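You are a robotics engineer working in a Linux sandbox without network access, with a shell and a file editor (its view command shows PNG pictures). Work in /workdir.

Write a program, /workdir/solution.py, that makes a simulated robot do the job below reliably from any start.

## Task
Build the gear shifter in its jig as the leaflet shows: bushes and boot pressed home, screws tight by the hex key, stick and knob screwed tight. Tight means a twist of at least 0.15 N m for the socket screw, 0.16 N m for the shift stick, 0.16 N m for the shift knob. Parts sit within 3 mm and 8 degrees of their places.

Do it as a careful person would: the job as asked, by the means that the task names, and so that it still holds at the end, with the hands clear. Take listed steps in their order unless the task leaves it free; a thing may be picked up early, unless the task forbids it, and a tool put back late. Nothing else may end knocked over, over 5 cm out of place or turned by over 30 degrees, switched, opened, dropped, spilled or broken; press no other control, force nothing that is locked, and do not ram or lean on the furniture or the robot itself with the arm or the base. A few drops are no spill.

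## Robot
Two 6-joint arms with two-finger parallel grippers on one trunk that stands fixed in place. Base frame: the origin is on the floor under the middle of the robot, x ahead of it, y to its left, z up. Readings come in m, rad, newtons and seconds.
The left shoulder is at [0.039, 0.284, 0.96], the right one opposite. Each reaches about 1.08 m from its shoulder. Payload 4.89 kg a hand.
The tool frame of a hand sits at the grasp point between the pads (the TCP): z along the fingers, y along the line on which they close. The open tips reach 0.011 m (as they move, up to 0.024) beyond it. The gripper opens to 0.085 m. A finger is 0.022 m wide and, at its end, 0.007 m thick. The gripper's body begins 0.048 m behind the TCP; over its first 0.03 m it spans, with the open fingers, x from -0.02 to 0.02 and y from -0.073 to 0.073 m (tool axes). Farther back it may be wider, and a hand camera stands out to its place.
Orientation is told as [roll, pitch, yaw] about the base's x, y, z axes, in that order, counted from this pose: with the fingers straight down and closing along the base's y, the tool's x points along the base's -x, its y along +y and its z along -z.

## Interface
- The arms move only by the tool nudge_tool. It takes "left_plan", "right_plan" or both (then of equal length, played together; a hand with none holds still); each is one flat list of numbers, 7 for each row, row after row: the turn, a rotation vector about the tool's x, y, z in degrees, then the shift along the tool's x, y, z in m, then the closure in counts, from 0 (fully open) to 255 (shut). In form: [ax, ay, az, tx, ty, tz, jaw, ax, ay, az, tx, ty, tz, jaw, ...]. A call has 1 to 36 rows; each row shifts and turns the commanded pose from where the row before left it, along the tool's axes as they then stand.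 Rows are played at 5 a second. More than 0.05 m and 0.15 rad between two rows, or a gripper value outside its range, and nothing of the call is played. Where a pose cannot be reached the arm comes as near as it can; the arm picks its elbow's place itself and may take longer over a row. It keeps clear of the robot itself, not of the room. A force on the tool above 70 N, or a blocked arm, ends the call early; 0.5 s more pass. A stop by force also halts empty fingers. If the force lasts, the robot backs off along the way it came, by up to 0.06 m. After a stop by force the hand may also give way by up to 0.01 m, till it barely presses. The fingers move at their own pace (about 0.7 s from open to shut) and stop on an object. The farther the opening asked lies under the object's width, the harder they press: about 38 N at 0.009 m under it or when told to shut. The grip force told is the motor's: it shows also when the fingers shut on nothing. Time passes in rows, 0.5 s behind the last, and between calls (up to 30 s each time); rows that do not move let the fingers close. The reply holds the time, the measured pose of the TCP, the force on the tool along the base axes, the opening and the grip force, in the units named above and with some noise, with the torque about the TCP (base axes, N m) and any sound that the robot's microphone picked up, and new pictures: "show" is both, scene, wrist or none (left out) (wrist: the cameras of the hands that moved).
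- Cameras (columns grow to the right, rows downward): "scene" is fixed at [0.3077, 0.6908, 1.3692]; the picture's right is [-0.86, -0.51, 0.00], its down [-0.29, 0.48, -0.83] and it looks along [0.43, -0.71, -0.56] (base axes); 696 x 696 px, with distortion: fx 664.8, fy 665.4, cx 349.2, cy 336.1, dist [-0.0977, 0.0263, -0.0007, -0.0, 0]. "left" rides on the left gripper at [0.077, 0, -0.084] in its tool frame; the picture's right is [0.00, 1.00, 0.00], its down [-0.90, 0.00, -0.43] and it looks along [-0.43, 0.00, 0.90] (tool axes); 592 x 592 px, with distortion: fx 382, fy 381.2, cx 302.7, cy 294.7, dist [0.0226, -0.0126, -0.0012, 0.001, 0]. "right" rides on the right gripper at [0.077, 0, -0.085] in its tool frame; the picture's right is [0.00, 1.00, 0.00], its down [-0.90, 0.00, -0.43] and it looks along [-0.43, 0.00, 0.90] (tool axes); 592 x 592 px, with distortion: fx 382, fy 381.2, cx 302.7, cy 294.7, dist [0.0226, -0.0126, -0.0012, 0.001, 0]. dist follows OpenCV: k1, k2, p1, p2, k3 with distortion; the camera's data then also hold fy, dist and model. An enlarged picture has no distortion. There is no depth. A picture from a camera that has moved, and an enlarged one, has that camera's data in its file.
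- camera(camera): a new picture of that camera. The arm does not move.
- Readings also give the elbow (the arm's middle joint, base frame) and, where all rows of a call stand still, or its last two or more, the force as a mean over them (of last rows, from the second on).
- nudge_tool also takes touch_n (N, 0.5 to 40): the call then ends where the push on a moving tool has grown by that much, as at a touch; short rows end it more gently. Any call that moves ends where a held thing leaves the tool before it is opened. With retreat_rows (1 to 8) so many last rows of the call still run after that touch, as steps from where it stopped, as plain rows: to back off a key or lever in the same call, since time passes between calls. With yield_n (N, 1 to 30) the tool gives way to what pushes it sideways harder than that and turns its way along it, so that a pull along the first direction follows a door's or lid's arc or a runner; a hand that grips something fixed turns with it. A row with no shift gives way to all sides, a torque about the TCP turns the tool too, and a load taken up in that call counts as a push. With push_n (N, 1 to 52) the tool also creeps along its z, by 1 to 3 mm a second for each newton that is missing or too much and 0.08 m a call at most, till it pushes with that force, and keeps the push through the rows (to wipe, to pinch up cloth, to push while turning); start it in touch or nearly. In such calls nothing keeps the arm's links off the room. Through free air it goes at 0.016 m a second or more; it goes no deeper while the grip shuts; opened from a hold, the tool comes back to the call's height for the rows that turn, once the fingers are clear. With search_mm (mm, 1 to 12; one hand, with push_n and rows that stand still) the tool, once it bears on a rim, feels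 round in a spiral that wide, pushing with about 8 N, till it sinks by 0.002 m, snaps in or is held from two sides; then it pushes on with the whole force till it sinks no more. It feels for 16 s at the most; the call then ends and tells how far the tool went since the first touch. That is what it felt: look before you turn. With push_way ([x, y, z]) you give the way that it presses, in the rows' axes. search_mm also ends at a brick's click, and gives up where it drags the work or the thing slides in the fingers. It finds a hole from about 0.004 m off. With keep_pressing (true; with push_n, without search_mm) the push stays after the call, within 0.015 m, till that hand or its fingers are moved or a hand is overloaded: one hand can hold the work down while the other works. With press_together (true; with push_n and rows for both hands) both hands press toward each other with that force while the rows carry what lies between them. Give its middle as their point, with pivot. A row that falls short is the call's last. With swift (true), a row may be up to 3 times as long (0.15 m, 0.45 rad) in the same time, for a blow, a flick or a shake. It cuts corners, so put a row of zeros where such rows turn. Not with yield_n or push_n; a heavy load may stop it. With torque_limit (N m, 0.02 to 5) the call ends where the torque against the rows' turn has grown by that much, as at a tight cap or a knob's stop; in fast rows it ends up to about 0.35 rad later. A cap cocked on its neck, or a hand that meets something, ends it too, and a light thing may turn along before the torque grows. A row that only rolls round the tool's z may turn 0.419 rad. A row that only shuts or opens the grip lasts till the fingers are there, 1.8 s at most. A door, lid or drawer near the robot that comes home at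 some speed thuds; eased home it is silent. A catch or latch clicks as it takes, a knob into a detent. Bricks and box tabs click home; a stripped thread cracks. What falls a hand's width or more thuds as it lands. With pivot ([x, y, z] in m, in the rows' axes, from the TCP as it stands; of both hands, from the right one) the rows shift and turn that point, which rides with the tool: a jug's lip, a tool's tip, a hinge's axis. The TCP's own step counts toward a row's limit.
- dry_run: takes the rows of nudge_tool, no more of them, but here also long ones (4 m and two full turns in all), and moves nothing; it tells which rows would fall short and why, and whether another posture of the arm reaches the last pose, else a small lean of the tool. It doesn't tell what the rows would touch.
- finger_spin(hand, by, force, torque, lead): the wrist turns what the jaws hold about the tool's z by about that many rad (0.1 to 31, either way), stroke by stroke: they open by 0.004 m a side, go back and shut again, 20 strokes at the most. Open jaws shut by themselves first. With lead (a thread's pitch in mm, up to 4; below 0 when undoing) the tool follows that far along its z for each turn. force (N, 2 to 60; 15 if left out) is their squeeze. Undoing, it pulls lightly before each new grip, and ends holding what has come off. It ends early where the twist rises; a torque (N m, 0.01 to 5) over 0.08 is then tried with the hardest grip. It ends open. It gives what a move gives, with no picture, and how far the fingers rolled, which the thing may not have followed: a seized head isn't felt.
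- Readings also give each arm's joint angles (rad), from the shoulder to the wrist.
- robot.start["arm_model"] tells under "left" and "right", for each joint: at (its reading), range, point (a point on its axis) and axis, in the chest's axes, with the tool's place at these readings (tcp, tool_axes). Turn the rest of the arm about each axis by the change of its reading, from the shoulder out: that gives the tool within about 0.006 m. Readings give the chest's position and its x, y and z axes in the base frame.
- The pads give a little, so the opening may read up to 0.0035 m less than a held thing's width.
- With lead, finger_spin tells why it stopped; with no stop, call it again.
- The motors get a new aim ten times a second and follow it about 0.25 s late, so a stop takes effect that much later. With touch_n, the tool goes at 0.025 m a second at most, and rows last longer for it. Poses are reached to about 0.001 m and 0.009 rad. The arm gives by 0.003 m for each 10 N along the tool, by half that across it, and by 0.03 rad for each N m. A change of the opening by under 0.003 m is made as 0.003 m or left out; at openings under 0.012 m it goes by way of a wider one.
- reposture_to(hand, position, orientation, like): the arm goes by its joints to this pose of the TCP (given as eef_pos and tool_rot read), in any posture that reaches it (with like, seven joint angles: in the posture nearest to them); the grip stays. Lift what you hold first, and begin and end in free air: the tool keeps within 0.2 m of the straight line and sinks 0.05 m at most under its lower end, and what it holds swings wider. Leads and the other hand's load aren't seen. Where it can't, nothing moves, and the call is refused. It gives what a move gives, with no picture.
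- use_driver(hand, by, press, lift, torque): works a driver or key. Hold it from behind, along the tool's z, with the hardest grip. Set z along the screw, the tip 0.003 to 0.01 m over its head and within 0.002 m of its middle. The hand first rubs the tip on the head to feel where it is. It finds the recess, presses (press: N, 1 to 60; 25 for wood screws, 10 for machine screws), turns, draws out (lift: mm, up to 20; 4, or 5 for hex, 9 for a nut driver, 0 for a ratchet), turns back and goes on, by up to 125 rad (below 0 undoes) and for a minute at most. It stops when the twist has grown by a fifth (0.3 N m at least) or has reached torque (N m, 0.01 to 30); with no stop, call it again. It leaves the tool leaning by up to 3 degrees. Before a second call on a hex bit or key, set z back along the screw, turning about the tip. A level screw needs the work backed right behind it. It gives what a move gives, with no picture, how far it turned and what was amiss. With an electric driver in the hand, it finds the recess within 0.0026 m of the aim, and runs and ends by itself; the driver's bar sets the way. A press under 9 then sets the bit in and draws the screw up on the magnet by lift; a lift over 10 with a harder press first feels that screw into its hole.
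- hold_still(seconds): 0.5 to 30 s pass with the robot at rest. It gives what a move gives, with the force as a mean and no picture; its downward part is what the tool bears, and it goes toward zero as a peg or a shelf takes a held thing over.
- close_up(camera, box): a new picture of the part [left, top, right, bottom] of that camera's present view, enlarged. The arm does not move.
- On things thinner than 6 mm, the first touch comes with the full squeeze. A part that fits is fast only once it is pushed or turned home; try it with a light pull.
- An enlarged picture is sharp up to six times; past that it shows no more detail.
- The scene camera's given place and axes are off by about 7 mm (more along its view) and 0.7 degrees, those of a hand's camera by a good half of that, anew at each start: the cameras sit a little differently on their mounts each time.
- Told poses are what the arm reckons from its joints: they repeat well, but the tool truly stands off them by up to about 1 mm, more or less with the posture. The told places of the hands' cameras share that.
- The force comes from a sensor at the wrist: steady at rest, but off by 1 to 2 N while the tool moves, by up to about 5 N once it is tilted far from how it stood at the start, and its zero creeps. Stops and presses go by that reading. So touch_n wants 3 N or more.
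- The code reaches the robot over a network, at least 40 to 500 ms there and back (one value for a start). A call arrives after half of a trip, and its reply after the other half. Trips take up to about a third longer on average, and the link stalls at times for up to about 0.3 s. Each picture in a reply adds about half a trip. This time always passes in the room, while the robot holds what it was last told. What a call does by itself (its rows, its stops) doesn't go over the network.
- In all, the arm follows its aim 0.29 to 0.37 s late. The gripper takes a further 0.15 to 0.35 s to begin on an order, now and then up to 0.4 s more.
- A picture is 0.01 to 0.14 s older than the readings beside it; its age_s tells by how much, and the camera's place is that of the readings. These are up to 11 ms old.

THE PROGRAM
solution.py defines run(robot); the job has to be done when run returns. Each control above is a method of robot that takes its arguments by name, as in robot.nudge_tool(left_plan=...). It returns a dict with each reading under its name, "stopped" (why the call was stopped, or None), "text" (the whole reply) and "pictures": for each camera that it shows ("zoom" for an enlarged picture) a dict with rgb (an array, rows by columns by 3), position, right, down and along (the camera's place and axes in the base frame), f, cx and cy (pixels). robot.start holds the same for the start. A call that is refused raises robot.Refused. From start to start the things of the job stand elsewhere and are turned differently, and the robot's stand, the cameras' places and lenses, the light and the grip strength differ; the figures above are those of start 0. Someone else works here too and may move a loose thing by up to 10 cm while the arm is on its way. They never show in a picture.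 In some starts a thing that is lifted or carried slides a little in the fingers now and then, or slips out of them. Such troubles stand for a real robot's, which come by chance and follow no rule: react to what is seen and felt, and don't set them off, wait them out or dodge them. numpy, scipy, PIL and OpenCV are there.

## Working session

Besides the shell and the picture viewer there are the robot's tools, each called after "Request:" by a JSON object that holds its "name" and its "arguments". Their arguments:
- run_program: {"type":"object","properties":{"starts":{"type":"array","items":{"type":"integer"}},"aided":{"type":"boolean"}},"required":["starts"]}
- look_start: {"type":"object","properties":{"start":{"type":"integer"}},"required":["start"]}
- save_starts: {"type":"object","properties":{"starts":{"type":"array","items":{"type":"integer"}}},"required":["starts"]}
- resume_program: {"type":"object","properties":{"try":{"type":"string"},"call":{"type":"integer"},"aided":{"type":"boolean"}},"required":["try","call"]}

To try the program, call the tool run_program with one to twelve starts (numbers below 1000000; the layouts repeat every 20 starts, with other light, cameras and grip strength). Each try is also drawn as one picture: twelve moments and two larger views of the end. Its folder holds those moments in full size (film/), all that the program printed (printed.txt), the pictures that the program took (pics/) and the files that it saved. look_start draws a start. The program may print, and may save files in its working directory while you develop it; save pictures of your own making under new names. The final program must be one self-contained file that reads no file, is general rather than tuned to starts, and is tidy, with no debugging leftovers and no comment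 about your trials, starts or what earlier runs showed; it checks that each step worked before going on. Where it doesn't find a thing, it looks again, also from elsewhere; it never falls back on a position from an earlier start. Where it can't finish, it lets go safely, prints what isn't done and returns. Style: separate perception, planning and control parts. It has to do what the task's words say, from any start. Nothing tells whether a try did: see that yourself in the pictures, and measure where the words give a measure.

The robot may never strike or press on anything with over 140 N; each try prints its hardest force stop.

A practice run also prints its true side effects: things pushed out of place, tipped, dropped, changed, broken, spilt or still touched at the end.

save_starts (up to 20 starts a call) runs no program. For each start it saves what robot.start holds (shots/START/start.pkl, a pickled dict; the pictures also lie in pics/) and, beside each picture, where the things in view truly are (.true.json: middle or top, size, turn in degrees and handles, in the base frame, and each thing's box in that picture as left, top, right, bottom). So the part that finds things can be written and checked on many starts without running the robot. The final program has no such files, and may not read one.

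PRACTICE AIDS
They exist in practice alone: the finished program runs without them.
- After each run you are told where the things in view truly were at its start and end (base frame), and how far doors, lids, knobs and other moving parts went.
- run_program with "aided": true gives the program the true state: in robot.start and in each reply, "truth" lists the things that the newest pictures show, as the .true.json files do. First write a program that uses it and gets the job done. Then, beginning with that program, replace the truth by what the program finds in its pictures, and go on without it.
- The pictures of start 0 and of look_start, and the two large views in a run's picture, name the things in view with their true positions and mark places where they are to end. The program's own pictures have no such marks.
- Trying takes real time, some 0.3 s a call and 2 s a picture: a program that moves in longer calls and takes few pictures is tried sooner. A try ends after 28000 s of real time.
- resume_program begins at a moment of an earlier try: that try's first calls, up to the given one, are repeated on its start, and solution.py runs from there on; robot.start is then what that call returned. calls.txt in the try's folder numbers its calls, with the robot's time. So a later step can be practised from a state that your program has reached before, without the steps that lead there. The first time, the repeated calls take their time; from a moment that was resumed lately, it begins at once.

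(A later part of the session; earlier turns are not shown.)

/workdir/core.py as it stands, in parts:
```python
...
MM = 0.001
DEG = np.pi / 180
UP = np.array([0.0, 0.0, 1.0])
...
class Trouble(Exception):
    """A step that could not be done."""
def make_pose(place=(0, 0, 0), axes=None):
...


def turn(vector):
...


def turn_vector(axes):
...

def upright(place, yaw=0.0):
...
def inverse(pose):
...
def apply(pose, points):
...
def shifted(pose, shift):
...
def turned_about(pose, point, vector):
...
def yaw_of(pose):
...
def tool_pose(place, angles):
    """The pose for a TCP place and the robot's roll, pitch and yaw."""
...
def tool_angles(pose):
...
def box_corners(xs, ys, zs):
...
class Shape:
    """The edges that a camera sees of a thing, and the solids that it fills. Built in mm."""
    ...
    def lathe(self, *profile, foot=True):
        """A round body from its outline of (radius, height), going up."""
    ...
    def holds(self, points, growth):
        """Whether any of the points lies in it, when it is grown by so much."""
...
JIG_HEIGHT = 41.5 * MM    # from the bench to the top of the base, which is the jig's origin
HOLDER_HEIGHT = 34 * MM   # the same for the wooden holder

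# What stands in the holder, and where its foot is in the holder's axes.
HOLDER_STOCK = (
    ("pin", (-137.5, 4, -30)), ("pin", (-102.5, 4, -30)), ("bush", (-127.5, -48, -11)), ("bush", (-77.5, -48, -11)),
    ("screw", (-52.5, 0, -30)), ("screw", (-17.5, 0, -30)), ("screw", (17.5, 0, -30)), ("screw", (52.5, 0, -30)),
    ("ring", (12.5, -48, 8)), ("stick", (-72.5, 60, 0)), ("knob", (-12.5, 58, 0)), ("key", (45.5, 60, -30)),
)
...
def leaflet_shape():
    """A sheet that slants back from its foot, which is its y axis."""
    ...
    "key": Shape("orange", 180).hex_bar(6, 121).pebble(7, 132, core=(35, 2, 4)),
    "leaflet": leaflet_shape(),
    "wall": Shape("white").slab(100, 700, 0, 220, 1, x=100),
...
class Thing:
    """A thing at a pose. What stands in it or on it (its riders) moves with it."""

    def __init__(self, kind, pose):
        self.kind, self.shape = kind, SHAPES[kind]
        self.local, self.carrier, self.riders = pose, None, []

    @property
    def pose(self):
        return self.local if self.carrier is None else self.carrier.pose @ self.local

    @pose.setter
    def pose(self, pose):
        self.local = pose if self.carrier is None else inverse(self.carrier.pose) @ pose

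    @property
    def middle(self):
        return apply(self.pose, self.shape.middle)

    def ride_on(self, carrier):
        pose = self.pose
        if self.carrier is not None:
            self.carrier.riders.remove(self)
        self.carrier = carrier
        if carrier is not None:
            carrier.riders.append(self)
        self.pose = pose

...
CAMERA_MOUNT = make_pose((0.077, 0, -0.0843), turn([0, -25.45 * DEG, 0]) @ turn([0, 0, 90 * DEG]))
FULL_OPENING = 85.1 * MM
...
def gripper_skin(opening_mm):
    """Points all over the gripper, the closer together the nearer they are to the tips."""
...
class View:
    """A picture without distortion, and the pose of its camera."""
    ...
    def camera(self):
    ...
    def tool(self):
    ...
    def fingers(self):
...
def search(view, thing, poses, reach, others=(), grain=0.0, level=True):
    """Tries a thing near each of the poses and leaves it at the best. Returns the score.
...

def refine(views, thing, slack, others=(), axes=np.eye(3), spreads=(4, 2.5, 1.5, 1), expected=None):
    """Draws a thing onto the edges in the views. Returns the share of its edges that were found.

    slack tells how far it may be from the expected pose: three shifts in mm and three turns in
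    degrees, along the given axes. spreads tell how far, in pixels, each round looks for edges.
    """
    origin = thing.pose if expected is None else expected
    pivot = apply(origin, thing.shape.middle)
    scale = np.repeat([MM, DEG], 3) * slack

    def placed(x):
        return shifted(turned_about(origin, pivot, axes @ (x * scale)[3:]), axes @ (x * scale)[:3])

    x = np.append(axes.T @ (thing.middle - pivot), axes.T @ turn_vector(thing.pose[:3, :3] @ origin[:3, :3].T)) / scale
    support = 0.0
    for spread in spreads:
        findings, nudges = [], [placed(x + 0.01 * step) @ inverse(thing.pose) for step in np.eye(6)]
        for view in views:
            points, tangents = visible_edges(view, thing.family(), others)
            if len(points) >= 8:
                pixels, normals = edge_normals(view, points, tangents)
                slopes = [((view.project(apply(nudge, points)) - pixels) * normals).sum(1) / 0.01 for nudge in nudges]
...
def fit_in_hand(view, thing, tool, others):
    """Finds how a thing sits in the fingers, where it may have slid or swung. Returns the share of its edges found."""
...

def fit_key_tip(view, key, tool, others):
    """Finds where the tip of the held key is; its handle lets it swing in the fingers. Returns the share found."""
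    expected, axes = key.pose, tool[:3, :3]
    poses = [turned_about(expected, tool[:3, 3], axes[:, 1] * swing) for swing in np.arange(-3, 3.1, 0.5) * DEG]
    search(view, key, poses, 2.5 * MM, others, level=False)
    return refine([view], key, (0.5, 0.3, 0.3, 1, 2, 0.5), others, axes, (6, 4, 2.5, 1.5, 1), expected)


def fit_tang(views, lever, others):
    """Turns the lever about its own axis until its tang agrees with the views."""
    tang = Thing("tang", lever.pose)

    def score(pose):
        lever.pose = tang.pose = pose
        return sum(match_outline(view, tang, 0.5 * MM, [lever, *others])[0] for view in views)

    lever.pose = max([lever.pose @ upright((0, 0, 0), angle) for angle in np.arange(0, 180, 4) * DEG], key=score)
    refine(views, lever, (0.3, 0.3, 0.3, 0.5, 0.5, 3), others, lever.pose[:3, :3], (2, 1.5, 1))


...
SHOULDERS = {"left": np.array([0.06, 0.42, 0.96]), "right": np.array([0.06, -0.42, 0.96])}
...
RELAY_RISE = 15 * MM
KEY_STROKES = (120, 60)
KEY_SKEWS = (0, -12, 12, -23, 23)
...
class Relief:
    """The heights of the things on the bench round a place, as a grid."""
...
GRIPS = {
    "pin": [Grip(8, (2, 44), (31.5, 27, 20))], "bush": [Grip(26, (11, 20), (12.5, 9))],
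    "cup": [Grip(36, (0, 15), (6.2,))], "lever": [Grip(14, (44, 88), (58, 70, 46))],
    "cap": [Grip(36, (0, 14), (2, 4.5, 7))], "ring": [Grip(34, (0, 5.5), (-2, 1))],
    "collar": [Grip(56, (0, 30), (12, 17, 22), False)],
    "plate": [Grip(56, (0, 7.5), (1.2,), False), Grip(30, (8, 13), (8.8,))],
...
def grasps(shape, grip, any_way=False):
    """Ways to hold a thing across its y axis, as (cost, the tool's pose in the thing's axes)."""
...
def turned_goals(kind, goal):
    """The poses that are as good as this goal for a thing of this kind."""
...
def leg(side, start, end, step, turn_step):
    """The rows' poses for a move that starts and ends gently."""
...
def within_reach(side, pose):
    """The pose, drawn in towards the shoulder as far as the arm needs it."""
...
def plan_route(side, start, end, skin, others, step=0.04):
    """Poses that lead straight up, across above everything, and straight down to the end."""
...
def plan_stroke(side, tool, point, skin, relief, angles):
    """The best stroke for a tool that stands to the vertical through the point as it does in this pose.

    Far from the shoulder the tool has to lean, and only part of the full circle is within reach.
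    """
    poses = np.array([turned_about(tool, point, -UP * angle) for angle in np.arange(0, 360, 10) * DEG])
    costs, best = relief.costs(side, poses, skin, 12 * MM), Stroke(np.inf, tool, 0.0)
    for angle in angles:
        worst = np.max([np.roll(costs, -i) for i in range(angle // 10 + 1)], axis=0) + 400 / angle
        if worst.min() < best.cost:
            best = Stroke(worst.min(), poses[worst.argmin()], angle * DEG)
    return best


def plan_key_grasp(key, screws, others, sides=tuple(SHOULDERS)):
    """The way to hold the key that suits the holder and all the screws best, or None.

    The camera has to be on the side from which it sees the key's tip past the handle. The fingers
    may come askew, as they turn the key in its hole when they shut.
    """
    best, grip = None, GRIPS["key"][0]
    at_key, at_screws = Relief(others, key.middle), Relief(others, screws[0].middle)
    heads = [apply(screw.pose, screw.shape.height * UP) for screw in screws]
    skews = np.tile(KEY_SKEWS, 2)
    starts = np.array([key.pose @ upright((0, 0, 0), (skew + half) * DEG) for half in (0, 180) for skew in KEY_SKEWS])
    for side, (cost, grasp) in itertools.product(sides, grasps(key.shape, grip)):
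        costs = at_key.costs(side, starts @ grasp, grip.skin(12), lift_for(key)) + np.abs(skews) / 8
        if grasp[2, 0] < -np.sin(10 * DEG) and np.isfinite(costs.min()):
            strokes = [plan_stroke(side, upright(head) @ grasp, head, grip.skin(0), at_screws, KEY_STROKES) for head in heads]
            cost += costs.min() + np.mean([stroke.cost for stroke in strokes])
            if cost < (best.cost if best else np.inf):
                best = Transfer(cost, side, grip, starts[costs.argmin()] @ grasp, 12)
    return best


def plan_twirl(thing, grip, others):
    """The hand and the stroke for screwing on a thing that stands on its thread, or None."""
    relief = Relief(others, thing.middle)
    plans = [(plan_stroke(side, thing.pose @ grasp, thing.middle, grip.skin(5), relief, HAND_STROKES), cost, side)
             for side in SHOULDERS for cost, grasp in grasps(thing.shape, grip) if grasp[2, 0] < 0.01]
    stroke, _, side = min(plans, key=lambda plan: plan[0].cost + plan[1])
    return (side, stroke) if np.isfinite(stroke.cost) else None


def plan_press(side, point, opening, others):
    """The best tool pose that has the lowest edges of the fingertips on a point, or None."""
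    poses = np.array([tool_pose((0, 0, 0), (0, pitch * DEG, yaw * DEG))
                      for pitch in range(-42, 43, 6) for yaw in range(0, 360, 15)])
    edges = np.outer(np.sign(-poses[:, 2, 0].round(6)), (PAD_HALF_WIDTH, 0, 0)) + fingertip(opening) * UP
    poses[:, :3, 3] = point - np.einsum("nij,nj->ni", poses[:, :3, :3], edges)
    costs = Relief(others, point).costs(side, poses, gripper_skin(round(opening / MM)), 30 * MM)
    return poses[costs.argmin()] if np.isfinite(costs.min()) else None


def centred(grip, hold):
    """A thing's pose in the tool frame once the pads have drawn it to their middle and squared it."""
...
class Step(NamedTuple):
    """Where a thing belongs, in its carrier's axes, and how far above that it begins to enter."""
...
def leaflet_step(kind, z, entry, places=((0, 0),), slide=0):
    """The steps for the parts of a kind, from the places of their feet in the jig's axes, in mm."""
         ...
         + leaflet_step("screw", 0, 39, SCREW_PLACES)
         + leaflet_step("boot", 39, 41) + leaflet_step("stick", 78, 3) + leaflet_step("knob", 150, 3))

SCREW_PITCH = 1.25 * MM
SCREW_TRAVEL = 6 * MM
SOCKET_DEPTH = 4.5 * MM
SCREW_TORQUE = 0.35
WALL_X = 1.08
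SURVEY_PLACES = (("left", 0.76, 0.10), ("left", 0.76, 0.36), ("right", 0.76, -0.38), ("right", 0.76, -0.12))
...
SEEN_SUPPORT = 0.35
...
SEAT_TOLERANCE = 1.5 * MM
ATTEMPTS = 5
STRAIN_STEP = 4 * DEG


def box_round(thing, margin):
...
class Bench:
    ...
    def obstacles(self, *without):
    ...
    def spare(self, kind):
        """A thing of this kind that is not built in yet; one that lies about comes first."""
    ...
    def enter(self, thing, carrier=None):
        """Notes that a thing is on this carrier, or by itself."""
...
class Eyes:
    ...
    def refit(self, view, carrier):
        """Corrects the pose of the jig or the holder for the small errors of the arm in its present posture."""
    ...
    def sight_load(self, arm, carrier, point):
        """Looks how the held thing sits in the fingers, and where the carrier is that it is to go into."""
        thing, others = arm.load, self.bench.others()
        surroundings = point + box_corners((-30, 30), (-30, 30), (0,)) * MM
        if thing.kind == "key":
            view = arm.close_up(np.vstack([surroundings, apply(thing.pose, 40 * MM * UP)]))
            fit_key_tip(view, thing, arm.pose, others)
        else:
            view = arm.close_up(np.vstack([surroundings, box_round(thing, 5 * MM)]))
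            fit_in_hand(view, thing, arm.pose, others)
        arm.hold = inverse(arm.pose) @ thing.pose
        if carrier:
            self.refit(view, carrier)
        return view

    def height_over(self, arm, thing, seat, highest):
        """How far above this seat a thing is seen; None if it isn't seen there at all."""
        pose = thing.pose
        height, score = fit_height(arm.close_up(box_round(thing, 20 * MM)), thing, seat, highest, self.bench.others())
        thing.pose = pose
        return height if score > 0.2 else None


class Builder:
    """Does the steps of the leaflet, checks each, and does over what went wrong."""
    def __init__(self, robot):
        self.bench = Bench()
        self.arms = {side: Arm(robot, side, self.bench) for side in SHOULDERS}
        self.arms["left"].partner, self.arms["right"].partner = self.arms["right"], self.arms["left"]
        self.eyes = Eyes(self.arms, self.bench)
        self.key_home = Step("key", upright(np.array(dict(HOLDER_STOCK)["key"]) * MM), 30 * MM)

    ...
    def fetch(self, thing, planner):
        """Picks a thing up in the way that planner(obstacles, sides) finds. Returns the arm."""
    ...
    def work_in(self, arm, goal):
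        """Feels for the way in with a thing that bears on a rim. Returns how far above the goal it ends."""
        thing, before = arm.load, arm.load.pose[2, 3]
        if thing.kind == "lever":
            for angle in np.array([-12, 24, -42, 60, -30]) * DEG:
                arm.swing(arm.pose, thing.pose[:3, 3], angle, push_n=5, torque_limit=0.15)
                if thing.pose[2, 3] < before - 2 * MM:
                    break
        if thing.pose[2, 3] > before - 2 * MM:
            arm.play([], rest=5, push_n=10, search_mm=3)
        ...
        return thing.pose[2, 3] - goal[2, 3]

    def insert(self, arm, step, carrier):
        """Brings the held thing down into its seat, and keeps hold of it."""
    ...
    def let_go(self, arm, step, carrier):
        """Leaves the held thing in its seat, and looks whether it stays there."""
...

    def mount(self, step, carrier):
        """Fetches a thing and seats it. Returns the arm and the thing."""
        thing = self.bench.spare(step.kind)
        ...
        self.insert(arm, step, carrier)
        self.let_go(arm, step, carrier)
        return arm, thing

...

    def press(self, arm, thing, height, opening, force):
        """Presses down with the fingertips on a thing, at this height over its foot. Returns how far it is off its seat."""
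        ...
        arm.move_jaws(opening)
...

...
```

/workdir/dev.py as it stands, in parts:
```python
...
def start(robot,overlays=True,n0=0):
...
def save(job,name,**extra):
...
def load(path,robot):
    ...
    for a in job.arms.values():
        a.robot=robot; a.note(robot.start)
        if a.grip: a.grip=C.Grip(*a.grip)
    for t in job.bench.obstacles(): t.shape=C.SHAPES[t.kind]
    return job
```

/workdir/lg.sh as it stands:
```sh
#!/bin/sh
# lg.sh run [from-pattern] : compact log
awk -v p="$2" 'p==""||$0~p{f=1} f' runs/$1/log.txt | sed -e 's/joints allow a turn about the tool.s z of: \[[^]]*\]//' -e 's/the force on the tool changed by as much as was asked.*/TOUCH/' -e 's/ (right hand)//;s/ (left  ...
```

```bash
cd /workdir && cp -r src src_old2 && python - <<'E'
def sub(p,a,b,n=1):
    s=open(p).read(); assert s.count(a)>=1,(p,a); open(p,'w').write(s.replace(a,b) if n==0 else s.replace(a,b,n))
P='src/20_shapes.py'
sub(P,'''    "leaflet": leaflet_shape(),''','''    "bore": Shape("black").lathe((3.9, 0), (3.9, 30)),
    "leaflet": leaflet_shape(),''')
sub(P,'''    def ride_on(self, carrier):''','''    @property
    def top(self):
        return apply(self.pose, self.shape.height * UP)

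    def ride_on(self, carrier):''')
P='src/30_perception.py'
sub(P,"spreads=(4, 2.5, 1.5, 1), expected=None):","spreads=(4, 2.5, 1.5, 1), expected=None, pivot=None):")
sub(P,'''    degrees, along the given axes. spreads tell how far, in pixels, each round looks for edges.
''','''    degrees, along the given axes and about its middle or a pivot in its own axes. spreads tell
    how far, in pixels, each round looks for edges.
''')
sub(P,'''    pivot = apply(origin, thing.shape.middle)
''','''    pivot = thing.shape.middle if pivot is None else pivot
    now, pivot = apply(thing.pose, pivot), apply(origin, pivot)
''')
sub(P,"axes.T @ (thing.middle - pivot)","axes.T @ (now - pivot)")
s=open(P).read(); i=s.index("def fit_key_tip"); j=s.index("def fit_tang")
s=s[:i]+'''def fit_key_tip(view, key, others):
    """Finds where the tip of the held key is; it swings about its handle. Returns the share of its edges found.

    The camera can't tell a swing from a slide along the shaft, so the latter has to be felt.
    """
    expected, handle = key.pose, KEY_HANDLE_HEIGHT * UP
    for widest in (1.5, 8):
        swings = np.arange(-widest, widest + 0.1, 0.25) * DEG
        poses = [turned_about(expected, apply(expected, handle), expected[:3, 1] * swing) for swing in swings]
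        search(view, key, poses, 0.8 * MM, others, level=False)
        support = refine([view], key, (0.1, 0.2, 0.03, 0.3, widest, 0.5), others, expected[:3, :3], (6, 4, 2.5, 1.5, 1),
                         expected, handle)
        if support > 0.6:
            break
    return support


'''+s[j:]
open(P,'w').write(s)
sub('src/20_shapes.py','''HOLDER_HEIGHT = 34 * MM   # the same for the wooden holder
''','''KEY_HANDLE_HEIGHT = 132 * MM
''')
P='src/40_planning.py'
sub(P,"KEY_STROKES = (120, 60)","KEY_HOVER = 19 * MM\nKEY_STROKES = (180, 120, 60)")
sub(P,"relief.costs(side, poses, skin, 12 * MM), Stroke","relief.costs(side, poses, skin, KEY_HOVER), Stroke")
sub(P,"heads = [apply(screw.pose, screw.shape.height * UP) for screw in screws]","heads = [screw.top for screw in screws]")
sub(P,'''def plan_twirl(thing, grip, others):''','''def plan_twirl(thing, grip, others, sides=tuple(SHOULDERS)):''')
sub(P,"for side in SHOULDERS for cost, grasp in grasps(thing.shape, grip) if","for side in sides for cost, grasp in grasps(thing.shape, grip) if")
sub(P,'''def plan_press(''','''def room_to_turn(side, tool, point, skin, others, widest=90 * DEG):
    """How far a tool can go on clockwise about the vertical through a point."""
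    angles = np.arange(0, widest + DEG, 10 * DEG)
    costs = Relief(others, point).costs(side, np.array([turned_about(tool, point, -UP * a) for a in angles[1:]]), skin)
    return angles[np.isinf(np.append(costs, np.inf)).argmax()]


def plan_press(''')
E
grep -n HOLDER_HEIGHT src/*.py t1[0-3].py
cat > src/50_control.py <<'E'
# ======================================================================================
# Control
# ======================================================================================

JAW_OPENINGS = np.array([0, 8.3, 18.4, 35.2, 52.5, 68.5, 85.1]) * MM
JAW_COUNTS = (255, 230, 200, 150, 100, 50, 0)
SQUEEZE = 12 * MM
GIVE_PER_NEWTON = 0.4 * MM
GIVE_PER_TORQUE = 0.03
TURN_STEP = 7.5 * DEG
STRAIN_STEP = 4 * DEG
PARKING = {"left": (0.42, 0.46, 1.08), "right": (0.42, -0.46, 1.08)}


class Lost(Trouble):
    """A thing is not where it was thought to be."""

    def __init__(self, thing, how):
        super().__init__(f"the {thing.kind} {how}")
        self.thing = thing


def capped(vector, length):
    return vector * min(1.0, length / max(np.linalg.norm(vector), 1e-12))


def arc(pose, point, angle):
    """The rows' poses for a clockwise turn about the vertical through a point."""
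    count = int(np.ceil(abs(angle) / TURN_STEP - 1e-6))
    return [turned_about(pose, point, -UP * part) for part in np.linspace(0, angle, count + 1)[1:]]


class Arm:
    """One arm with its gripper and camera. Poses are in the frame in which its camera's place is told."""

    def __init__(self, robot, side, bench):
        self.robot, self.side, self.bench, self.partner = robot, side, bench, None
        self.shift, self.twist, self.correction = np.zeros(3), np.eye(3), np.eye(4)
        self.lead = np.eye(4)    # from the measured pose to the commanded one
        self.tare = 0.0          # the upward force that is read in free air
        self.snaps = 0           # how many snaps were heard while it worked
        self.asked, self.load, self.grip, self.hold = FULL_OPENING, None, None, None
        self.note(robot.start)
        self.lens = {key: robot.start["pictures"][side][key] for key in ("f", "cx", "cy")}
        self.picture_size = len(robot.start["pictures"][side]["rgb"])
        self.view_of(robot.start["pictures"][side])

    # ---- What it knows

    def note(self, reply):
        self.told = tool_pose(reply[self.side + "_eef_pos"], reply[self.side + "_tool_rot"])
        self.force = np.array(reply[self.side + "_contact_force"], float)
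        self.torque = np.array(reply[self.side + "_wrist_torque"], float)
        self.opening, self.stopped = float(reply[self.side + "_opening"]), reply.get("stopped")
        self.snaps += "heard: snap" in (reply.get("text") or "")
        self.carry_load()

    def note_lead(self, aim, pushed):
        """Rows count from the commanded pose, off which friction and loads keep the tool."""
        if pushed:
            aim = shifted(aim, (self.pose[2, 3] - aim[2, 3] - GIVE_PER_NEWTON * (self.force[2] - self.tare)) * UP)
        lead = np.eye(4) if self.stopped else inverse(self.pose) @ aim
        farthest = 0.7 * MM + GIVE_PER_NEWTON * max(np.linalg.norm(self.force) - 1.5, 0)
        widest = 0.006 + GIVE_PER_TORQUE * np.linalg.norm(self.torque)
        self.lead = make_pose(capped(0.8 * lead[:3, 3], farthest), turn(capped(0.8 * turn_vector(lead[:3, :3]), widest)))

    def carry_load(self):
        if self.load is not None:
            self.load.pose = self.pose @ self.hold

    def check_load(self):
        if self.load is not None and self.opening < (self.grip.width - self.grip.give) * MM:
            thing, self.load = self.load, None
            raise Lost(thing, "slipped out of the fingers")

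    @property
    def pose(self):
        return make_pose(self.told[:3, 3] + self.shift, self.twist @ self.told[:3, :3])

    @property
    def aim(self):
        return self.pose @ self.lead

    def holding(self, pose):
        """The tool's pose that has the held thing at this pose."""
        return pose @ inverse(self.hold)

    def skin(self):
        """Points all over the hand and what it holds."""
        skin = gripper_skin(round(max(self.opening, self.asked) / MM))
        return skin if self.load is None else np.vstack([skin, apply(self.hold, self.load.shape.corners)])

    def twist_about(self, point):
        """The torque with which the hand turns something clockwise about the vertical through a point."""
        return (self.torque + np.cross(self.pose[:3, 3] - point, self.force))[2]

    # ---- Its camera

    def view_of(self, picture):
        view = View(picture, self.correction, self.side, self.opening)
        self.shift, self.twist = view.tool[:3, 3] - self.told[:3, 3], view.tool[:3, :3] @ self.told[:3, :3].T
        self.carry_load()
        return view

    def look(self):
        return self.view_of(self.robot.camera(camera=self.side)["pictures"][self.side])

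    def close_up(self, points):
        """An enlarged picture that takes in these points."""
        local = apply(inverse(self.pose @ CAMERA_MOUNT @ self.correction), points)
        pixels = self.lens["f"] * local[:, :2] / np.maximum(local[:, 2:], 0.01) + (self.lens["cx"], self.lens["cy"])
        low, high = (np.clip(bound, 0, self.picture_size) for bound in (pixels.min(0), pixels.max(0)))
        size = int(np.clip((high - low).max(), 100, self.picture_size))
        left, top = np.clip((low + high - size) / 2, 0, self.picture_size - size).astype(int).tolist()
        reply = self.robot.close_up(camera=self.side, box=[left, top, left + size, top + size])
        return self.view_of(reply["pictures"]["zoom"])

    # ---- Its moves

    def send(self, rows, **options):
        jaw = round(np.interp(self.asked, JAW_OPENINGS, JAW_COUNTS))
        plan = [float(number) for row in rows for number in (*row, jaw)]
        self.note(self.robot.nudge_tool(**{self.side + "_plan": plan}, **options))

    def play(self, poses, rest=0, **options):
        """Moves through the poses, then stands for so many rows. Tells whether nothing stopped it."""
        rows, aim = [], self.aim
        for pose in poses:
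            step, aim = inverse(aim) @ pose, pose
            rows.append([*(turn_vector(step[:3, :3]) / DEG), *step[:3, 3]])
        rows += [np.zeros(6)] * max(rest, not rows)
        if "push_n" in options:
            options.update(push_n=float(np.clip(options["push_n"] + self.tare, 1, 52)), push_way=(-self.pose[2, :3]).tolist())
        for first in range(0, len(rows), 36):
            self.send(rows[first:first + 36], **options)
            if self.stopped:
                break
        self.note_lead(aim, "push_n" in options)
        self.check_load()
        return not self.stopped

    def slide(self, pose, step=0.01, **options):
        """Goes straight to a pose."""
        return self.play(leg(self.side, self.pose, pose, step, 0.1), **options)

    def rise(self, height, step=8 * MM):
        self.persevere(lambda goal: self.slide(goal, step), shifted(self.pose, height * UP))

    def feel_to(self, pose, step=3 * MM, force=8):
        """Goes gently towards a pose. Tells whether it touched something on the way."""
        return not self.slide(pose, step, touch_n=force)

    def push(self, force, rows=8):
        self.play([], rest=rows, push_n=force)

    def steer(self, point):
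        """Brings the foot of the held thing right over a point; friction in the joints leaves it beside it."""
        for _ in range(4):
            miss = (point - self.load.pose[:3, 3]) * (1, 1, 0)
            if np.linalg.norm(miss) < 0.35 * MM:
                break
            self.play([shifted(self.aim, miss)], rest=1)

    def swing(self, point, angle, **options):
        """Turns clockwise about the vertical through a point. Tells whether nothing stopped it."""
        return self.play(arc(self.pose, point, angle), **options)

    def strain(self, point, room, torque):
        """Turns on in small steps until the twist has reached this torque, by room at most. Returns the twist."""
        twists, best = [0.0], 0.0
        while best < torque and len(twists) * STRAIN_STEP <= room:
            self.play(arc(self.aim, point, STRAIN_STEP), rest=3)
            twists.append(self.twist_about(point))
            best = max(best, np.mean(twists[-2:]))
        self.swing(point, -1.5 * DEG, rest=1)
        return best

    def persevere(self, move, goal):
        """Does a free move. It stops where something that lay between the fingers leaves them; then it goes on."""
        for _ in range(3):
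            if move(goal):
                return
            if "left the tool" not in self.stopped:
                break
            self.play([], rest=3)
        raise Trouble(f"the {self.side} arm was stopped on its way")

    def go_over(self, pose, rest=0):
        def move(goal):
            step = 0.04 if self.load is None else 0.03
            return self.play(plan_route(self.side, self.pose, goal, self.skin(), self.bench.obstacles(self.load), step), rest)

        self.persevere(move, pose)
        if rest >= 2:
            self.tare = self.force[2]

    def travel(self, pose, rest=2):
        """Goes to a pose over the things on the bench, with the other arm out of the way."""
        self.partner.park()
        self.go_over(pose, rest)

    def park(self):
        place = tool_pose(PARKING[self.side], (0, 0, 0))
        if np.linalg.norm(self.pose[:3, 3] - place[:3, 3]) > 0.02:
            self.go_over(place)

    # ---- Its fingers

    def move_jaws(self, opening):
        self.asked = float(np.clip(opening, 0, FULL_OPENING))
        self.play([], rest=2)

    def pinch(self, grip):
        """Shuts the fingers. Tells whether they met something of the grip's width."""
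        self.move_jaws(grip.width * MM - SQUEEZE)
        return -grip.give < self.opening / MM - grip.width < 2

    def seize(self, thing, grip):
        """Takes hold of a thing. Tells whether the fingers met it as they should."""
        if not self.pinch(grip):
            return False
        self.load, self.grip, self.hold = thing, grip, centred(grip, inverse(self.pose) @ thing.pose)
        self.carry_load()
        return True

    def release(self, gap=4 * MM):
        self.load = None
        self.move_jaws(self.opening + 2 * gap)


E
python - <<'E'
p='/workdir/src/60_job.py'; s=open(p).read()
s=s.replace('''leaflet_step("stick", 78, 3) + leaflet_step("knob", 150, 3))

SCREW_PITCH = 1.25 * MM
SCREW_TRAVEL = 6 * MM
SOCKET_DEPTH = 4.5 * MM
SCREW_TORQUE = 0.35
''','''leaflet_step("stick", 73.3, 7) + leaflet_step("knob", 147.5, 5))


class Thread(NamedTuple):
    """A thread's pitch, how far it runs, the twist that makes it tight, and the twist that is aimed at."""
    pitch: float
    travel: float
    needed: float
    torque: float

    @property
    def angle(self):
        return 2 * np.pi * self.travel / self.pitch


THREADS = {"screw": Thread(1.25 * MM, 6 * MM, 0.15, 0.3), "stick": Thread(1.5 * MM, 6 * MM, 0.16, 0.24),
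           "knob": Thread(1.5 * MM, 9 * MM, 0.16, 0.42)}
SOCKET_DEPTH = 4.5 * MM
''').replace("STRAIN_STEP = 4 * DEG\n","")
a=s.index('''        if thing.kind == "key":
            view = arm.close_up(np.vstack([surr'''); b=s.index("        arm.hold = inverse(arm.pose) @ thing.pose")
s=s[:a]+'''        view = arm.close_up(np.vstack([surroundings, box_round(thing, 5 * MM)]))
        fit_in_hand(view, thing, arm.pose, others)
'''+s[b:]
s=s.replace('''            self.refit(view, carrier)
        return view
''','''            self.refit(view, carrier)

    def sight_key(self, arm, target):
        """Looks where the tip of the held key is, and where the hole in the top of the target is."""
        key, others = arm.load, self.bench.others()
        view = arm.close_up(np.vstack([target.top + box_corners((-15, 15), (-15, 15), (-12, 0)) * MM, apply(key.pose, 30 * MM * UP)]))
        if fit_key_tip(view, key, others) > SEEN_SUPPORT:
            arm.hold = inverse(arm.pose) @ key.pose
        arm.carry_load()
        search(view, target, [target.pose], 3 * MM, others)
        refine([view], target, (0.5, 0.5, 0.01, 0.01, 0.01, 0.01), others)
''')
a=s.index("    def press(self, arm, thing, height, opening, force):")
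s=s[:a]+'''    def press(self, thing, height, opening, force):
        """Presses with the fingertips on a thing, at this height over its foot. Returns how far it is off its seat."""
        point = apply(thing.pose, height * UP)
        for arm in sorted(self.arms.values(), key=lambda arm: np.linalg.norm(arm.pose[:3, 3] - point)):
            pose = plan_press(arm.side, point, opening, self.bench.obstacles(thing))
            if pose is not None:
                break
        else:
            raise Trouble(f"the {thing.kind} is out of the fingertips' reach")
        arm.rise(25 * MM)
        arm.move_jaws(opening)
        arm.travel(shifted(pose, 22 * MM * UP))
        arm.feel_to(shifted(pose, -4 * MM * UP))
        arm.push(force, 10)
        height = arm.pose[2, 3] - pose[2, 3]
        arm.rise(30 * MM)
        return height

    def snaps(self):
        return sum(arm.snaps for arm in self.arms.values())

    def press_home(self, step, opening):
        """Seats a thing that has to snap in. If it doesn't under the hand that brings it, presses on its top."""
        snaps = self.snaps()
        thing = self.mount(step, self.bench.jig, lambda arm: step.kind == "boot" and arm.push(32, 10))
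        for force in (42, 52):
            if self.snaps() > snaps:
                return
            height = self.press(thing, thing.shape.height, opening, force)
        if self.snaps() == snaps and abs(height) > SEAT_TOLERANCE:
            raise Trouble(f"the {thing.kind} doesn't go home")

    # ---- The screws

    def hold_key_over(self, arm, target, yaw):
        arm.travel(arm.holding(upright(target.top + KEY_HOVER * UP, yaw)))
        self.eyes.sight_key(arm, target)

    def gauge_key(self, arm, target, yaw):
        """Touches the rim of the target's hole with the key, which tells how far that sticks out of the fingers."""
        for _ in range(4):
            self.hold_key_over(arm, target, yaw)
            rim = upright(target.top + 4.8 * MM * arm.load.pose[:3, 1] * (1, 1, 0), yaw)
            arm.slide(arm.holding(shifted(rim, 8 * MM * UP)), 4 * MM)
            arm.feel_to(arm.holding(shifted(rim, -4 * MM * UP)), 1 * MM, KEY_TOUCH)
            miss = arm.load.pose[2, 3] - rim[2, 3]
            arm.hold = arm.hold @ make_pose(-miss * UP)
            print("gauge", round(miss / MM, 2))
            if abs(miss) < 2.5 * MM:
                return
        raise Trouble("the key's tip can't be felt out")

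    def set_key(self, arm, target, yaw):
        """Lowers the key into the hole in the top of the target. Returns how deep it went."""
        self.hold_key_over(arm, target, yaw)
        arm.slide(arm.holding(upright(target.top + 2 * MM * UP, yaw)), 4 * MM, rest=1)
        before = arm.load.pose[:3, 3] - target.top
        arm.steer(target.top)
        after = arm.load.pose[:3, 3] - target.top
        arm.feel_to(shifted(arm.aim, -(SOCKET_DEPTH + 4.5 * MM) * UP), 1.2 * MM, KEY_TOUCH)
        print("key", (before / MM).round(1), (after / MM).round(1), ((arm.load.pose[:3, 3] - target.top) / MM).round(1),
              "lean %.1f" % np.degrees(tool_angles(arm.pose)[1]))
        return target.top[2] - arm.load.pose[2, 3]

    def drive(self, arm, screw):
        """Runs a screw down and tightens it with the key that the arm holds."""
        key, thread, misses = arm.load, THREADS["screw"], 2
        for _ in range(60):
            if misses and misses % 2 == 0:
                stroke = plan_stroke(arm.side, arm.holding(upright(screw.top)), screw.top, arm.grip.skin(0),
                                     Relief(self.bench.obstacles(key), screw.top), KEY_STROKES)
                if not np.isfinite(stroke.cost):
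                    raise Trouble("a screw is out of the key's reach")
                first = yaw_of(stroke.start @ arm.hold)
                self.gauge_key(arm, screw, first)
            skip = (first - yaw_of(screw.pose) + 6 * DEG) % (60 * DEG) - 6 * DEG
            depth = self.set_key(arm, screw, first - skip)
            if depth > SOCKET_DEPTH / 2:
                arm.hold = arm.hold @ make_pose((depth - SOCKET_DEPTH) * UP)
            free = arm.swing(screw.top, stroke.angle - skip, push_n=KEY_PUSH, torque_limit=0.15)
            turned = (first - skip - yaw_of(key.pose) + 10 * DEG) % (2 * np.pi) - 10 * DEG
            twist = 0.0 if free else arm.strain(screw.top, stroke.angle - skip - turned + 8 * DEG, thread.torque)
            misses = 0 if key.pose[2, 3] < screw.top[2] - SOCKET_DEPTH / 2 else misses + 1
            left = screw.local[2, 3] + thread.travel
            foot = screw.pose[:3, 3] - min(thread.pitch * turned / (2 * np.pi), left) * UP
            screw.pose = upright(foot, yaw_of(key.pose) + (20 if misses > 1 else 3) * DEG)
            print("stroke", misses, "turned %.0f twist %.2f left %.1f" % (turned / DEG, twist, left / MM))
            arm.rise(SOCKET_DEPTH + KEY_HOVER, 6 * MM)
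            if twist >= thread.torque:
                if left > thread.travel / 2:
                    raise Trouble("a screw binds before it is home")
                return
        raise Trouble("a screw doesn't get tight")

    def return_key(self, arm):
        """Puts the held key back into its hole in the holder."""
        key, holder = arm.load, self.bench.holder
        seat = holder.pose @ self.key_seat
        bore, goals = Thing("bore", seat), turned_goals("key", seat)
        costs = Relief(self.bench.obstacles(key), bore.top).costs(arm.side, arm.holding(goals), arm.grip.skin(3.5), 50 * MM)
        yaw = yaw_of(goals[costs.argmin()])
        for attempt in range(12):
            if attempt % 3 == 0:
                self.gauge_key(arm, bore, yaw)
            if self.set_key(arm, bore, yaw) > SOCKET_DEPTH / 2:
                arm.feel_to(shifted(arm.aim, (seat[2, 3] - key.pose[2, 3] - 3 * MM) * UP), 2 * MM)
                if key.pose[2, 3] < seat[2, 3] + 8 * MM:
                    arm.release()
                    key.pose = seat
                    self.bench.enter(key, holder)
                    arm.rise(35 * MM)
                    return
            arm.rise(bore.top[2] + KEY_HOVER - key.pose[2, 3])
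        raise Trouble("the key doesn't go back into the holder")

    def tighten_screws(self, loose):
        """Takes the key, tightens the loose screws one by one, and puts the key back."""
        key = self.bench.spare("key")
        arm = self.fetch(key, lambda others, sides: plan_key_grasp(key, loose, others, sides))
        self.key_seat = upright(self.key_seat[:3, 3], yaw_of(self.origin))
        while loose:
            self.drive(arm, loose[0])
            loose.pop(0)
        self.return_key(arm)

    # ---- The stick and the knob

    def screw_on(self, step):
        """Sets a thing on its thread and turns it, stroke by stroke, until it is tight."""
        jig, thread, grip = self.bench.jig, THREADS[step.kind], GRIPS[step.kind][0]

        def catch_thread(arm):
            axis = arm.load.pose[:3, 3]
            room = room_to_turn(arm.side, arm.pose, axis, arm.grip.skin(4), self.bench.obstacles(arm.load))
            arm.swing(axis, room, push_n=4, torque_limit=0.12)

        thing = self.mount(step, jig, catch_thread)
        plan = plan_twirl(thing, grip, self.bench.obstacles(thing))
        if plan is None:
            raise Trouble(f"the {thing.kind} is out of the fingers' reach")
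        arm, stroke = self.arms[plan[0]], plan[1]
        grasp, arm.asked = inverse(thing.pose) @ stroke.start, (grip.width + 10) * MM
        arm.travel(within_reach(arm.side, shifted(stroke.start, 55 * MM * UP)))
        self.eyes.refit(arm.close_up(box_round(thing, 40 * MM)), jig)
        arm.travel(shifted(thing.pose @ grasp, 30 * MM * UP), rest=0)
        arm.feel_to(thing.pose @ grasp, 5 * MM)
        total, stalls = 0.0, 0
        while total < 2 * thread.angle and stalls < 3:
            axis, first = thing.middle, yaw_of(arm.pose)
            if not arm.pinch(grip):
                raise Trouble(f"the {thing.kind} can't be gripped on its thread")
            free = arm.swing(axis, stroke.angle, push_n=3, torque_limit=0.12)
            turned = (first - yaw_of(arm.pose) + 10 * DEG) % (2 * np.pi) - 10 * DEG
            twist = 0.0 if free else arm.strain(axis, min(stroke.angle - turned + 8 * DEG, 40 * DEG), thread.torque)
            arm.release(5 * MM)
            total, stalls = total + turned, stalls + (twist > thread.needed)
            thing.local = shifted(thing.local, (step.seat[2, 3] - thread.travel * min(total / thread.angle, 1) - thing.local[2, 3]) * UP)
            print("twirl turned %.0f total %.0f twist %.2f" % (turned / DEG, total / DEG, twist))
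            if twist >= thread.torque:
                break
            if stalls < 3:
                arm.play(arc(turned_about(thing.pose @ grasp, axis, -UP * turned), axis, -turned))
        arm.rise(45 * MM)
        if not stalls or total < thread.angle / 2:
            raise Trouble(f"the {thing.kind} doesn't get tight on its seat")
'''
s=s.replace('''        self.key_home = Step("key", upright(np.array(dict(HOLDER_STOCK)["key"]) * MM), 30 * MM)''','''        self.key_seat = upright(np.array(dict(HOLDER_STOCK)["key"]) * MM)''')
s=s.replace("ATTEMPTS = 5\n","ATTEMPTS = 5\nKEY_TOUCH = 3.5\nKEY_PUSH = 4\n")
s=s.replace('''    def mount(self, step, carrier):
        """Fetches a thing and seats it. Returns the arm and the thing."""''','''    def mount(self, step, carrier, finish=None):
        """Fetches a thing and seats it; finish(arm) is done before it is let go. Returns the thing."""''')
s=s.replace('''        self.let_go(arm, step, carrier)
        return arm, thing''','''        if finish:
            finish(arm)
        self.let_go(arm, step, carrier)
        return thing''')
s=s.replace("arm.swing(arm.pose, thing.pose[:3, 3], angle, push_n=5","arm.swing(thing.pose[:3, 3], angle, push_n=5")
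open(p,'w').write(s)
p='/workdir/dev.py'; s=open(p).read()
s=s.replace("        a.robot=robot; a.note(robot.start)","        a.__dict__.setdefault('tare',0.0); a.__dict__.setdefault('snaps',0)\n        a.robot=robot; a.note(robot.start)")
s=s.replace("    return job\n","    job.__dict__.setdefault('key_seat',C.upright(np.array(dict(C.HOLDER_STOCK)['key'])*C.MM))\n    return job\n")
open(p,'w').write(s)
E
./build.sh; cat > solution.py <<'E'
import sys, os; sys.path.insert(0,'/workdir')
import dev, core as C, numpy as np, traceback
from core import *
from dv import fmt
def run(robot):
    robot=dev.start(robot)
    try: go(robot)
    except Exception: traceback.print_exc(file=sys.stdout)
def go(robot):
    job=dev.load('/workdir/runs/014_start7/s13_screw.pkl',robot); b=job.bench; jig=b.jig
    job.tighten_screws([t for t in b.jig.riders if t.kind=='screw'][:2])
    dev.save(job,'keyed')
E
python -c "import core"
```

```text
t12.py:14:        P=upright((0,0,0),yaw); P[:3,3]=a-apply(P,np.array([12.5,-48,0])*MM); P[2,3]=BENCH_HEIGHT+HOLDER_HEIGHT
```

Request:
{"name": "resume_program", "arguments": {"try": "014_start7", "call": 262, "aided": true}}

```text
start 7: the program ran to its end; ended at 1397 s after 295 calls; force stops 0; side effects: none; picture: runs/018_start7/film.png
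truly, at the start (base frame, m): dowel pin middle [0.819, -0.112, 0.767], turned -105.0 degrees; dowel pin middle [0.81, -0.146, 0.767], turned -105.0 degrees; white pivot cup middle [0.772, 0.35, 0.748], turned -65.0 degrees; blue pivot cap middle [0.844, 0.4, 0.747], turned 58.0 degrees; ball lever middle [0.823, -0.405, 0.79], turned 11.0 degrees; brass thrust ring middle [0.729, -0.243, 0.785], turned -105.0 degrees; red collar middle [0.725, 0.229, 0.756], turned 75.0 degrees; retainer plate middle [0.904, 0.279, 0.747], turned 28.0 degrees; yellow mount bush middle [0.766, -0.108, 0.773], turned -105.0 degrees; yellow mount bush middle [0.753, -0.157, 0.773], turned -105.0 degrees; socket screw middle [0.793, -0.193, 0.77], turned -105.0 degrees; socket screw middle [0.784, -0.227, 0.77], turned -105.0 degrees; socket screw middle [0.774, -0.261, 0.77], turned -105.0 degrees; socket screw middle [0.765, -0.295, 0.77], turned -105.0 degrees; dust boot middle [0.927, 0.173, 0.752], turned -94.0 degrees; shift stick middle [0.856, -0.19, 0.816], turned -105.0 degrees
truly, at the end (base frame, m): ball lever middle [0.83, 0.06, 0.811], turned 89.0 degrees; red collar middle [0.83, 0.06, 0.798], turned -91.0 degrees; retainer plate middle [0.831, 0.06, 0.821], turned -92.0 degrees; yellow mount bush middle [0.829, -0.006, 0.76], turned -50.0 degrees; yellow mount bush middle [0.831, 0.126, 0.76], turned -161.0 degrees; socket screw middle [0.847, 0.028, 0.803], turned -145.0 degrees; socket screw middle [0.813, 0.092, 0.803], turned -176.0 degrees; socket screw middle [0.813, 0.028, 0.808], turned -4.0 degrees; socket screw middle [0.847, 0.092, 0.808], turned -70.0 degrees; dust boot middle [0.927, 0.173, 0.752], turned -94.0 degrees; shift stick middle [0.856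, -0.19, 0.816], turned -105.0 degrees; shift knob middle [0.838, -0.247, 0.795], turned -105.0 degrees; orange hex key middle [0.825, -0.304, 0.815], turned -105.0 degrees; shifter parts rack middle [0.798, -0.205, 0.763], turned -105.0 degrees; lid middle [1.195, -0.44, 0.893], turned -90.0 degrees; shifter base middle [0.83, 0.06, 0.765], turned -91.0 degrees
```

```bash
cd /workdir; grep -v "^  #\|fit" runs/018_start7/log.txt | paste -sd' ' | sed 's/ key /\nkey /g; s/ gauge/\ngauge/g; s/  */ /g' | cut -c1-200; W=170 ./lg.sh 018_start7 | sed -n '12,45p'
```

```text
 plan
key right 5.7 w18 gap12.0 [ 0. -24. 75.] plan
key right 5.7 w18 gap12.0 [ -0. -23. 75.]
gauge -1.89
key [0.4 0.2 1.7] [0.6 0.4 1.7] [ 0.5 0.1 -4.8] lean -22.5 stroke 0 turned 71 twist 0.00 left 6.0
key [0.6 0.8 1.2] [ 0.3 -0.1 1.1] [-0.3 0.1 -4.4] lean -22.8 stroke 0 turned 123 twist 0.00 left 5.7
key [-0.2 -0.8 1.3] [-0.1 0.3 2. ] [-0.4 -0.1 -4.5] lean -22.4 stroke 0 turned 123 twist 0.00 left 5.3
key [1.1 0.8 1.8] [ 0. -0.2 1.8] [-0.1 0.2 -4.2] lean -23.6 stroke 0 turned 123 twist 0.00 left 4.9
key [ 0.2 -0.3 1.7] [ 0.2 -0.3 1.7] [ 0.2 0.4 -4.9] lean -23.3 stroke 0 turned 123 twist 0.00 left 4.5
key [-0.9 -1.1 2. ] [0.3 0.3 2.2] [-0. 0.1 -4.1] lean -23.1 stroke 0 turned 123 twist 0.00 left 4.0
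key [ 0.4 -1. 1.8] [0.5 0.1 1.6] [-0.1 0.3 -4.3] lean -23.4 stroke 0 turned 123 twist 0.00 left 3.6
key [-0. 0. 2.3] [-0. 0. 2.3] [-0. 0.2 -4.2] lean -23.6 stroke 0 turned 123 twist 0.00 left 3.2
key [-0.4 0.6 1.7] [ 0.4 -0.4 1.5] [ 0. 0.4 -4.6] lean -24.2 stroke 0 turned 123 twist 0.00 left 2.8
key [ 0.9 -0.5 1.3] [ 0.1 -0.3 1.3] [ 0. -0. -4.4] lean -24.0 stroke 0 turned 123 twist 0.00 left 2.3
key [-1.2 0.4 1.3] [-0. -0.4 1.4] [-0.3 0.1 -4.7] lean -24.3 stroke 0 turned 123 twist 0.00 left 1.9
key [ 1.1 -0.9 1.6] [ 0.4 -0.9 1.3] [ 0.1 0.1 -4.2] lean -24.6 stroke 0 turned 123 twist 0.00 left 1.5
key [-0.5 1.1 1.8] [-0.2 0. 1.7] [-0.1 0. -4.6] lean -24.8 stroke 0 turned 93 twist 0.34 left 1.0
gauge 0.52
key [-0.6 1.1 2.3] [-0.3 0. 2.6] [ 0.2 0.3 -4.8] lean -25.6 stroke 0 turned 111 twist 0.00 left 6.0
key [-0.1 -0.3 1.9] [-0.7 -0.2 2.1] [-0.3 0.7 -4.5] lean -25.5 stroke 0 turned 123 twist 0.00 left 5.6
key [ 0. -0.9 1.8] [-0. 0.2 1.4] [ 0.2 0. -4.2] lean -25.1 stroke 0 turned 123 twist 0.00 left 5.2
key [-1.1 0.6 1.5] [-0.5 -0.1 1.3] [-0.4 0.1 -4.5] lean -25.6 stroke 0 turned 123 twist 0.00 left 4.8
key [ 1. -0.3 1.8] [-0.2 0. 1.4] [-0. 0.4 -4.4] lean -25.4 stroke 0 turned 123 twist 0.00 left 4.3
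key [-0.5 -0.6 1.5] [-0.3 0.7 1.6] [-0.5 0.2 -4.6] lean -25.4 stroke 0 turned 123 twist 0.00 left 3.9
key [-0.3 0.5 2. ] [0.8 0.2 1.8] [-0. 0.3 -4.2] lean -25.8 stroke 0 turned 123 twist 0.00 left 3.5
key [ 0.4 -0.2 1.9] [-0.3 0. 1.4] [-0. -0.1 -4.3] lean -25.6 stroke 0 turned 123 twist 0.00 left 3.0
key [-0.4 0.5 1.9] [ 0.5 -0.3 1.5] [-0. 0.4 -4.6] lean -26.1 stroke 0 turned 123 twist 0.00 left 2.6
key [ 0.7 -0.5 2.3] [ 0.6 -0.6 1.9] [ 0.1 -0.2 -4.3] lean -26.3 stroke 0 turned 123 twist 0.00 left 2.2
key [-0.6 -0.2 1.6] [-0.4 -0.2 1.9] [-0.4 0.4 -4.2] lean -26.5 stroke 0 turned 100 twist 0.10 left 1.8
key [-1. -1.1 2. ] [-0.2 0.1 1.8] [ 0. 0.4 -4.8] lean -26.5 stroke 0 turned 80 twist 0.23 left 1.4
key [ 0.4 -0.3 2.1] [ 0.3 -0.3 1.4] [-0.1 0.3 -4.3] lean -27.1 stroke 0 turned 9 twist 0.35 left 1.1
gauge 2.17
key [1.4 0.4 2.4] [ 0.2 -0.3 2.2] [ 0.3 0.3 -7. ] lean -27.2 == saved keyed at call 557 t 1396 cpu 10
 #270 close_up right
 fit key 0.80 (849.4 31.2 853.3 | 0.1 1.7 -89.8) moved [0.08 0.02 -0.16]
 fit screw 0.56 (847.5 26.3 782.0 | -0.2 -0.0 -79.7) moved [0.08 -0.13 -0. ]
 #271 t718.5 R 4r j237 -> [852.5 22.7 984.5] [0. -22.2 90.2] F[0.8 0.6 -0.4] T[-0.06 0.11 0.03] o18.0 g32 
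 #272 t722.1 R 13r j237 {'touch_n': 3.5} -> [852.4 23. 975.2] [0. -22.2 90.2] F[1. 0.4 0.6] T[0.01 0.05 0.03] o18.0 g32 stopped in row 13: TOUCH
gauge -1.89
 #273 t725.6 R 12r j237 -> [845.2 24.8 994.2] [-0.3 -22.5 40.5] F[0.2 0.1 -0.9] T[0. 0.01 -0.04] o18.0 g32 
 #274 close_up right
 fit key 0.81 (848.4 26.0 853.8 | 0.2 -0.1 -139.6) moved [0.03 0. 0. ]
 fit screw 0.56 (847.1 26.3 782.0 | -0.2 -0.0 -79.7) moved [-0.06 -0.04 -0. ]
 #275 t728.8 R 7r j237 -> [844.5 25.4 977.1] [-0.3 -22.5 40.5] F[0.1 0.3 -0.7] T[-0.03 -0.01 -0.04] o18.0 g32 
 #276 t730.2 R 2r j237 -> [844.5 25.4 977.2] [-0.3 -22.5 40.5] F[0.1 0.2 -0.8] T[0.01 -0.02 -0.04] o18.0 g32 
 #277 t731.7 R 2r j237 -> [843.5 24.7 977.5] [-0.3 -22.5 40.5] F[0.7 0.2 -1.3] T[0. 0.05 -0.01] o18.0 g32 
 #278 t733.2 R 2r j237 -> [843.5 24.7 977.2] [-0.3 -22.5 40.5] F[0.4 0.2 -1.4] T[0.02 0.01 -0.01] o18.0 g32 
 #279 t734.6 R 2r j237 -> [844.7 25.6 977.1] [-0.3 -22.5 40.5] F[0.4 0.2 -1.3] T[0.01 0.04 -0.04] o18.0 g31 
 #280 t737.5 R 9r j237 {'touch_n': 3.5} -> [844.6 25.3 970.6] [-0.3 -22.5 40.5] F[-0.2 0.2 -0.1] T[0.01 -0.01 -0.04] o18.0 g32 stopped in row 9: TOUCH
key [0.4 0.2 1.7] [0.6 0.4 1.7] [0.5 0.1 -4.8] lean -22.5
 #281 t740.5 R 10r j237 {'push_n': 3.1, 'torque_limit': 0.15, way} -> [843.7 29.3 970.1] [0.1 -22.5 -30.2] F[-0.6 0.5 2.6] T[0.14 0. 0.02] o18.0 g31 
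stroke 0 turned 71 twist 0.00 left 6.0
 #282 t742.6 R 5r j237 -> [843.7 29. 993.2] [0.1 -22.5 -30.2] F[-0.6 -0.4 -2.3] T[0. -0.14 -0.01] o18.0 g31 
 #283 t748.1 R 22r j237 -> [847.1 22.6 993.3] [-0.4 -22.8 92.8] F[0.4 0.5 -0.3] T[-0.05 0.03 0.01] o18.0 g32 
 #284 close_up right
 fit key 0.81 (847.1 26.1 853.4 | 0.2 0.1 -87.3) moved [-0. 0.02 0.11]
 fit screw 0.57 (847.6 26.3 781.7 | 0.0 0.0 152.8) moved [-0.02 -0.09 -0. ]
 #285 t751.3 R 7r j237 -> [848.2 23.6 975.8] [-0.4 -22.8 92.8] F[0.2 0.4 -0.6] T[0.01 -0.01 0.02] o18.0 g32 
 #286 t752.8 R 2r j237 -> [847.9 22.7 975.7] [-0.4 -22.8 92.8] F[0.7 0.9 -0.5] T[-0.08 0.04 0.05] o18.0 g32 
 #287 t755.4 R 9r j237 {'touch_n': 3.5} -> [847.3 22.9 970.2] [-0.4 -22.8 92.8] F[0.7 0.9 0.6] T[-0.03 0.04 0.02] o18.0 g32 stopped in row 9: TOUCH
key [0.6 0.8 1.2] [0.3 -0.1 1.1] [-0.3 0.1 -4.4] lean -22.8
 #288 t759.8 R 17r j237 {'push_n': 3.7, 'torque_limit': 0.15, way} -> [844.3 29.4 969.8] [-0.3 -22.4 -30. ] F[-1. 1.8 2.1] T[0.26 0. 0. ] o18.0 g32 
stroke 0 turned 123 twist 0.00 left 5.7
 #289 t761.9 R 5r j237 -> [844.6 28.3 992.1] [-0.4 -22.4 -30. ] F[-0.6 -0.3 -1.8] T[-0.01 -0.09 0. ] o18.0 g32 
 #290 t767.4 R 22r j237 -> [848.4 23.2 992.8] [-0.2 -22.7 92.9] F[0.5 0.7 -0.5] T[-0.06 0.05 0.04] o18.0 g31 
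 #291 close_up right
 fit key 0.81 (847.6 25.7 852.7 | -0.1 -0.2 -87.1) moved [0.12 0.04 0.48]
```

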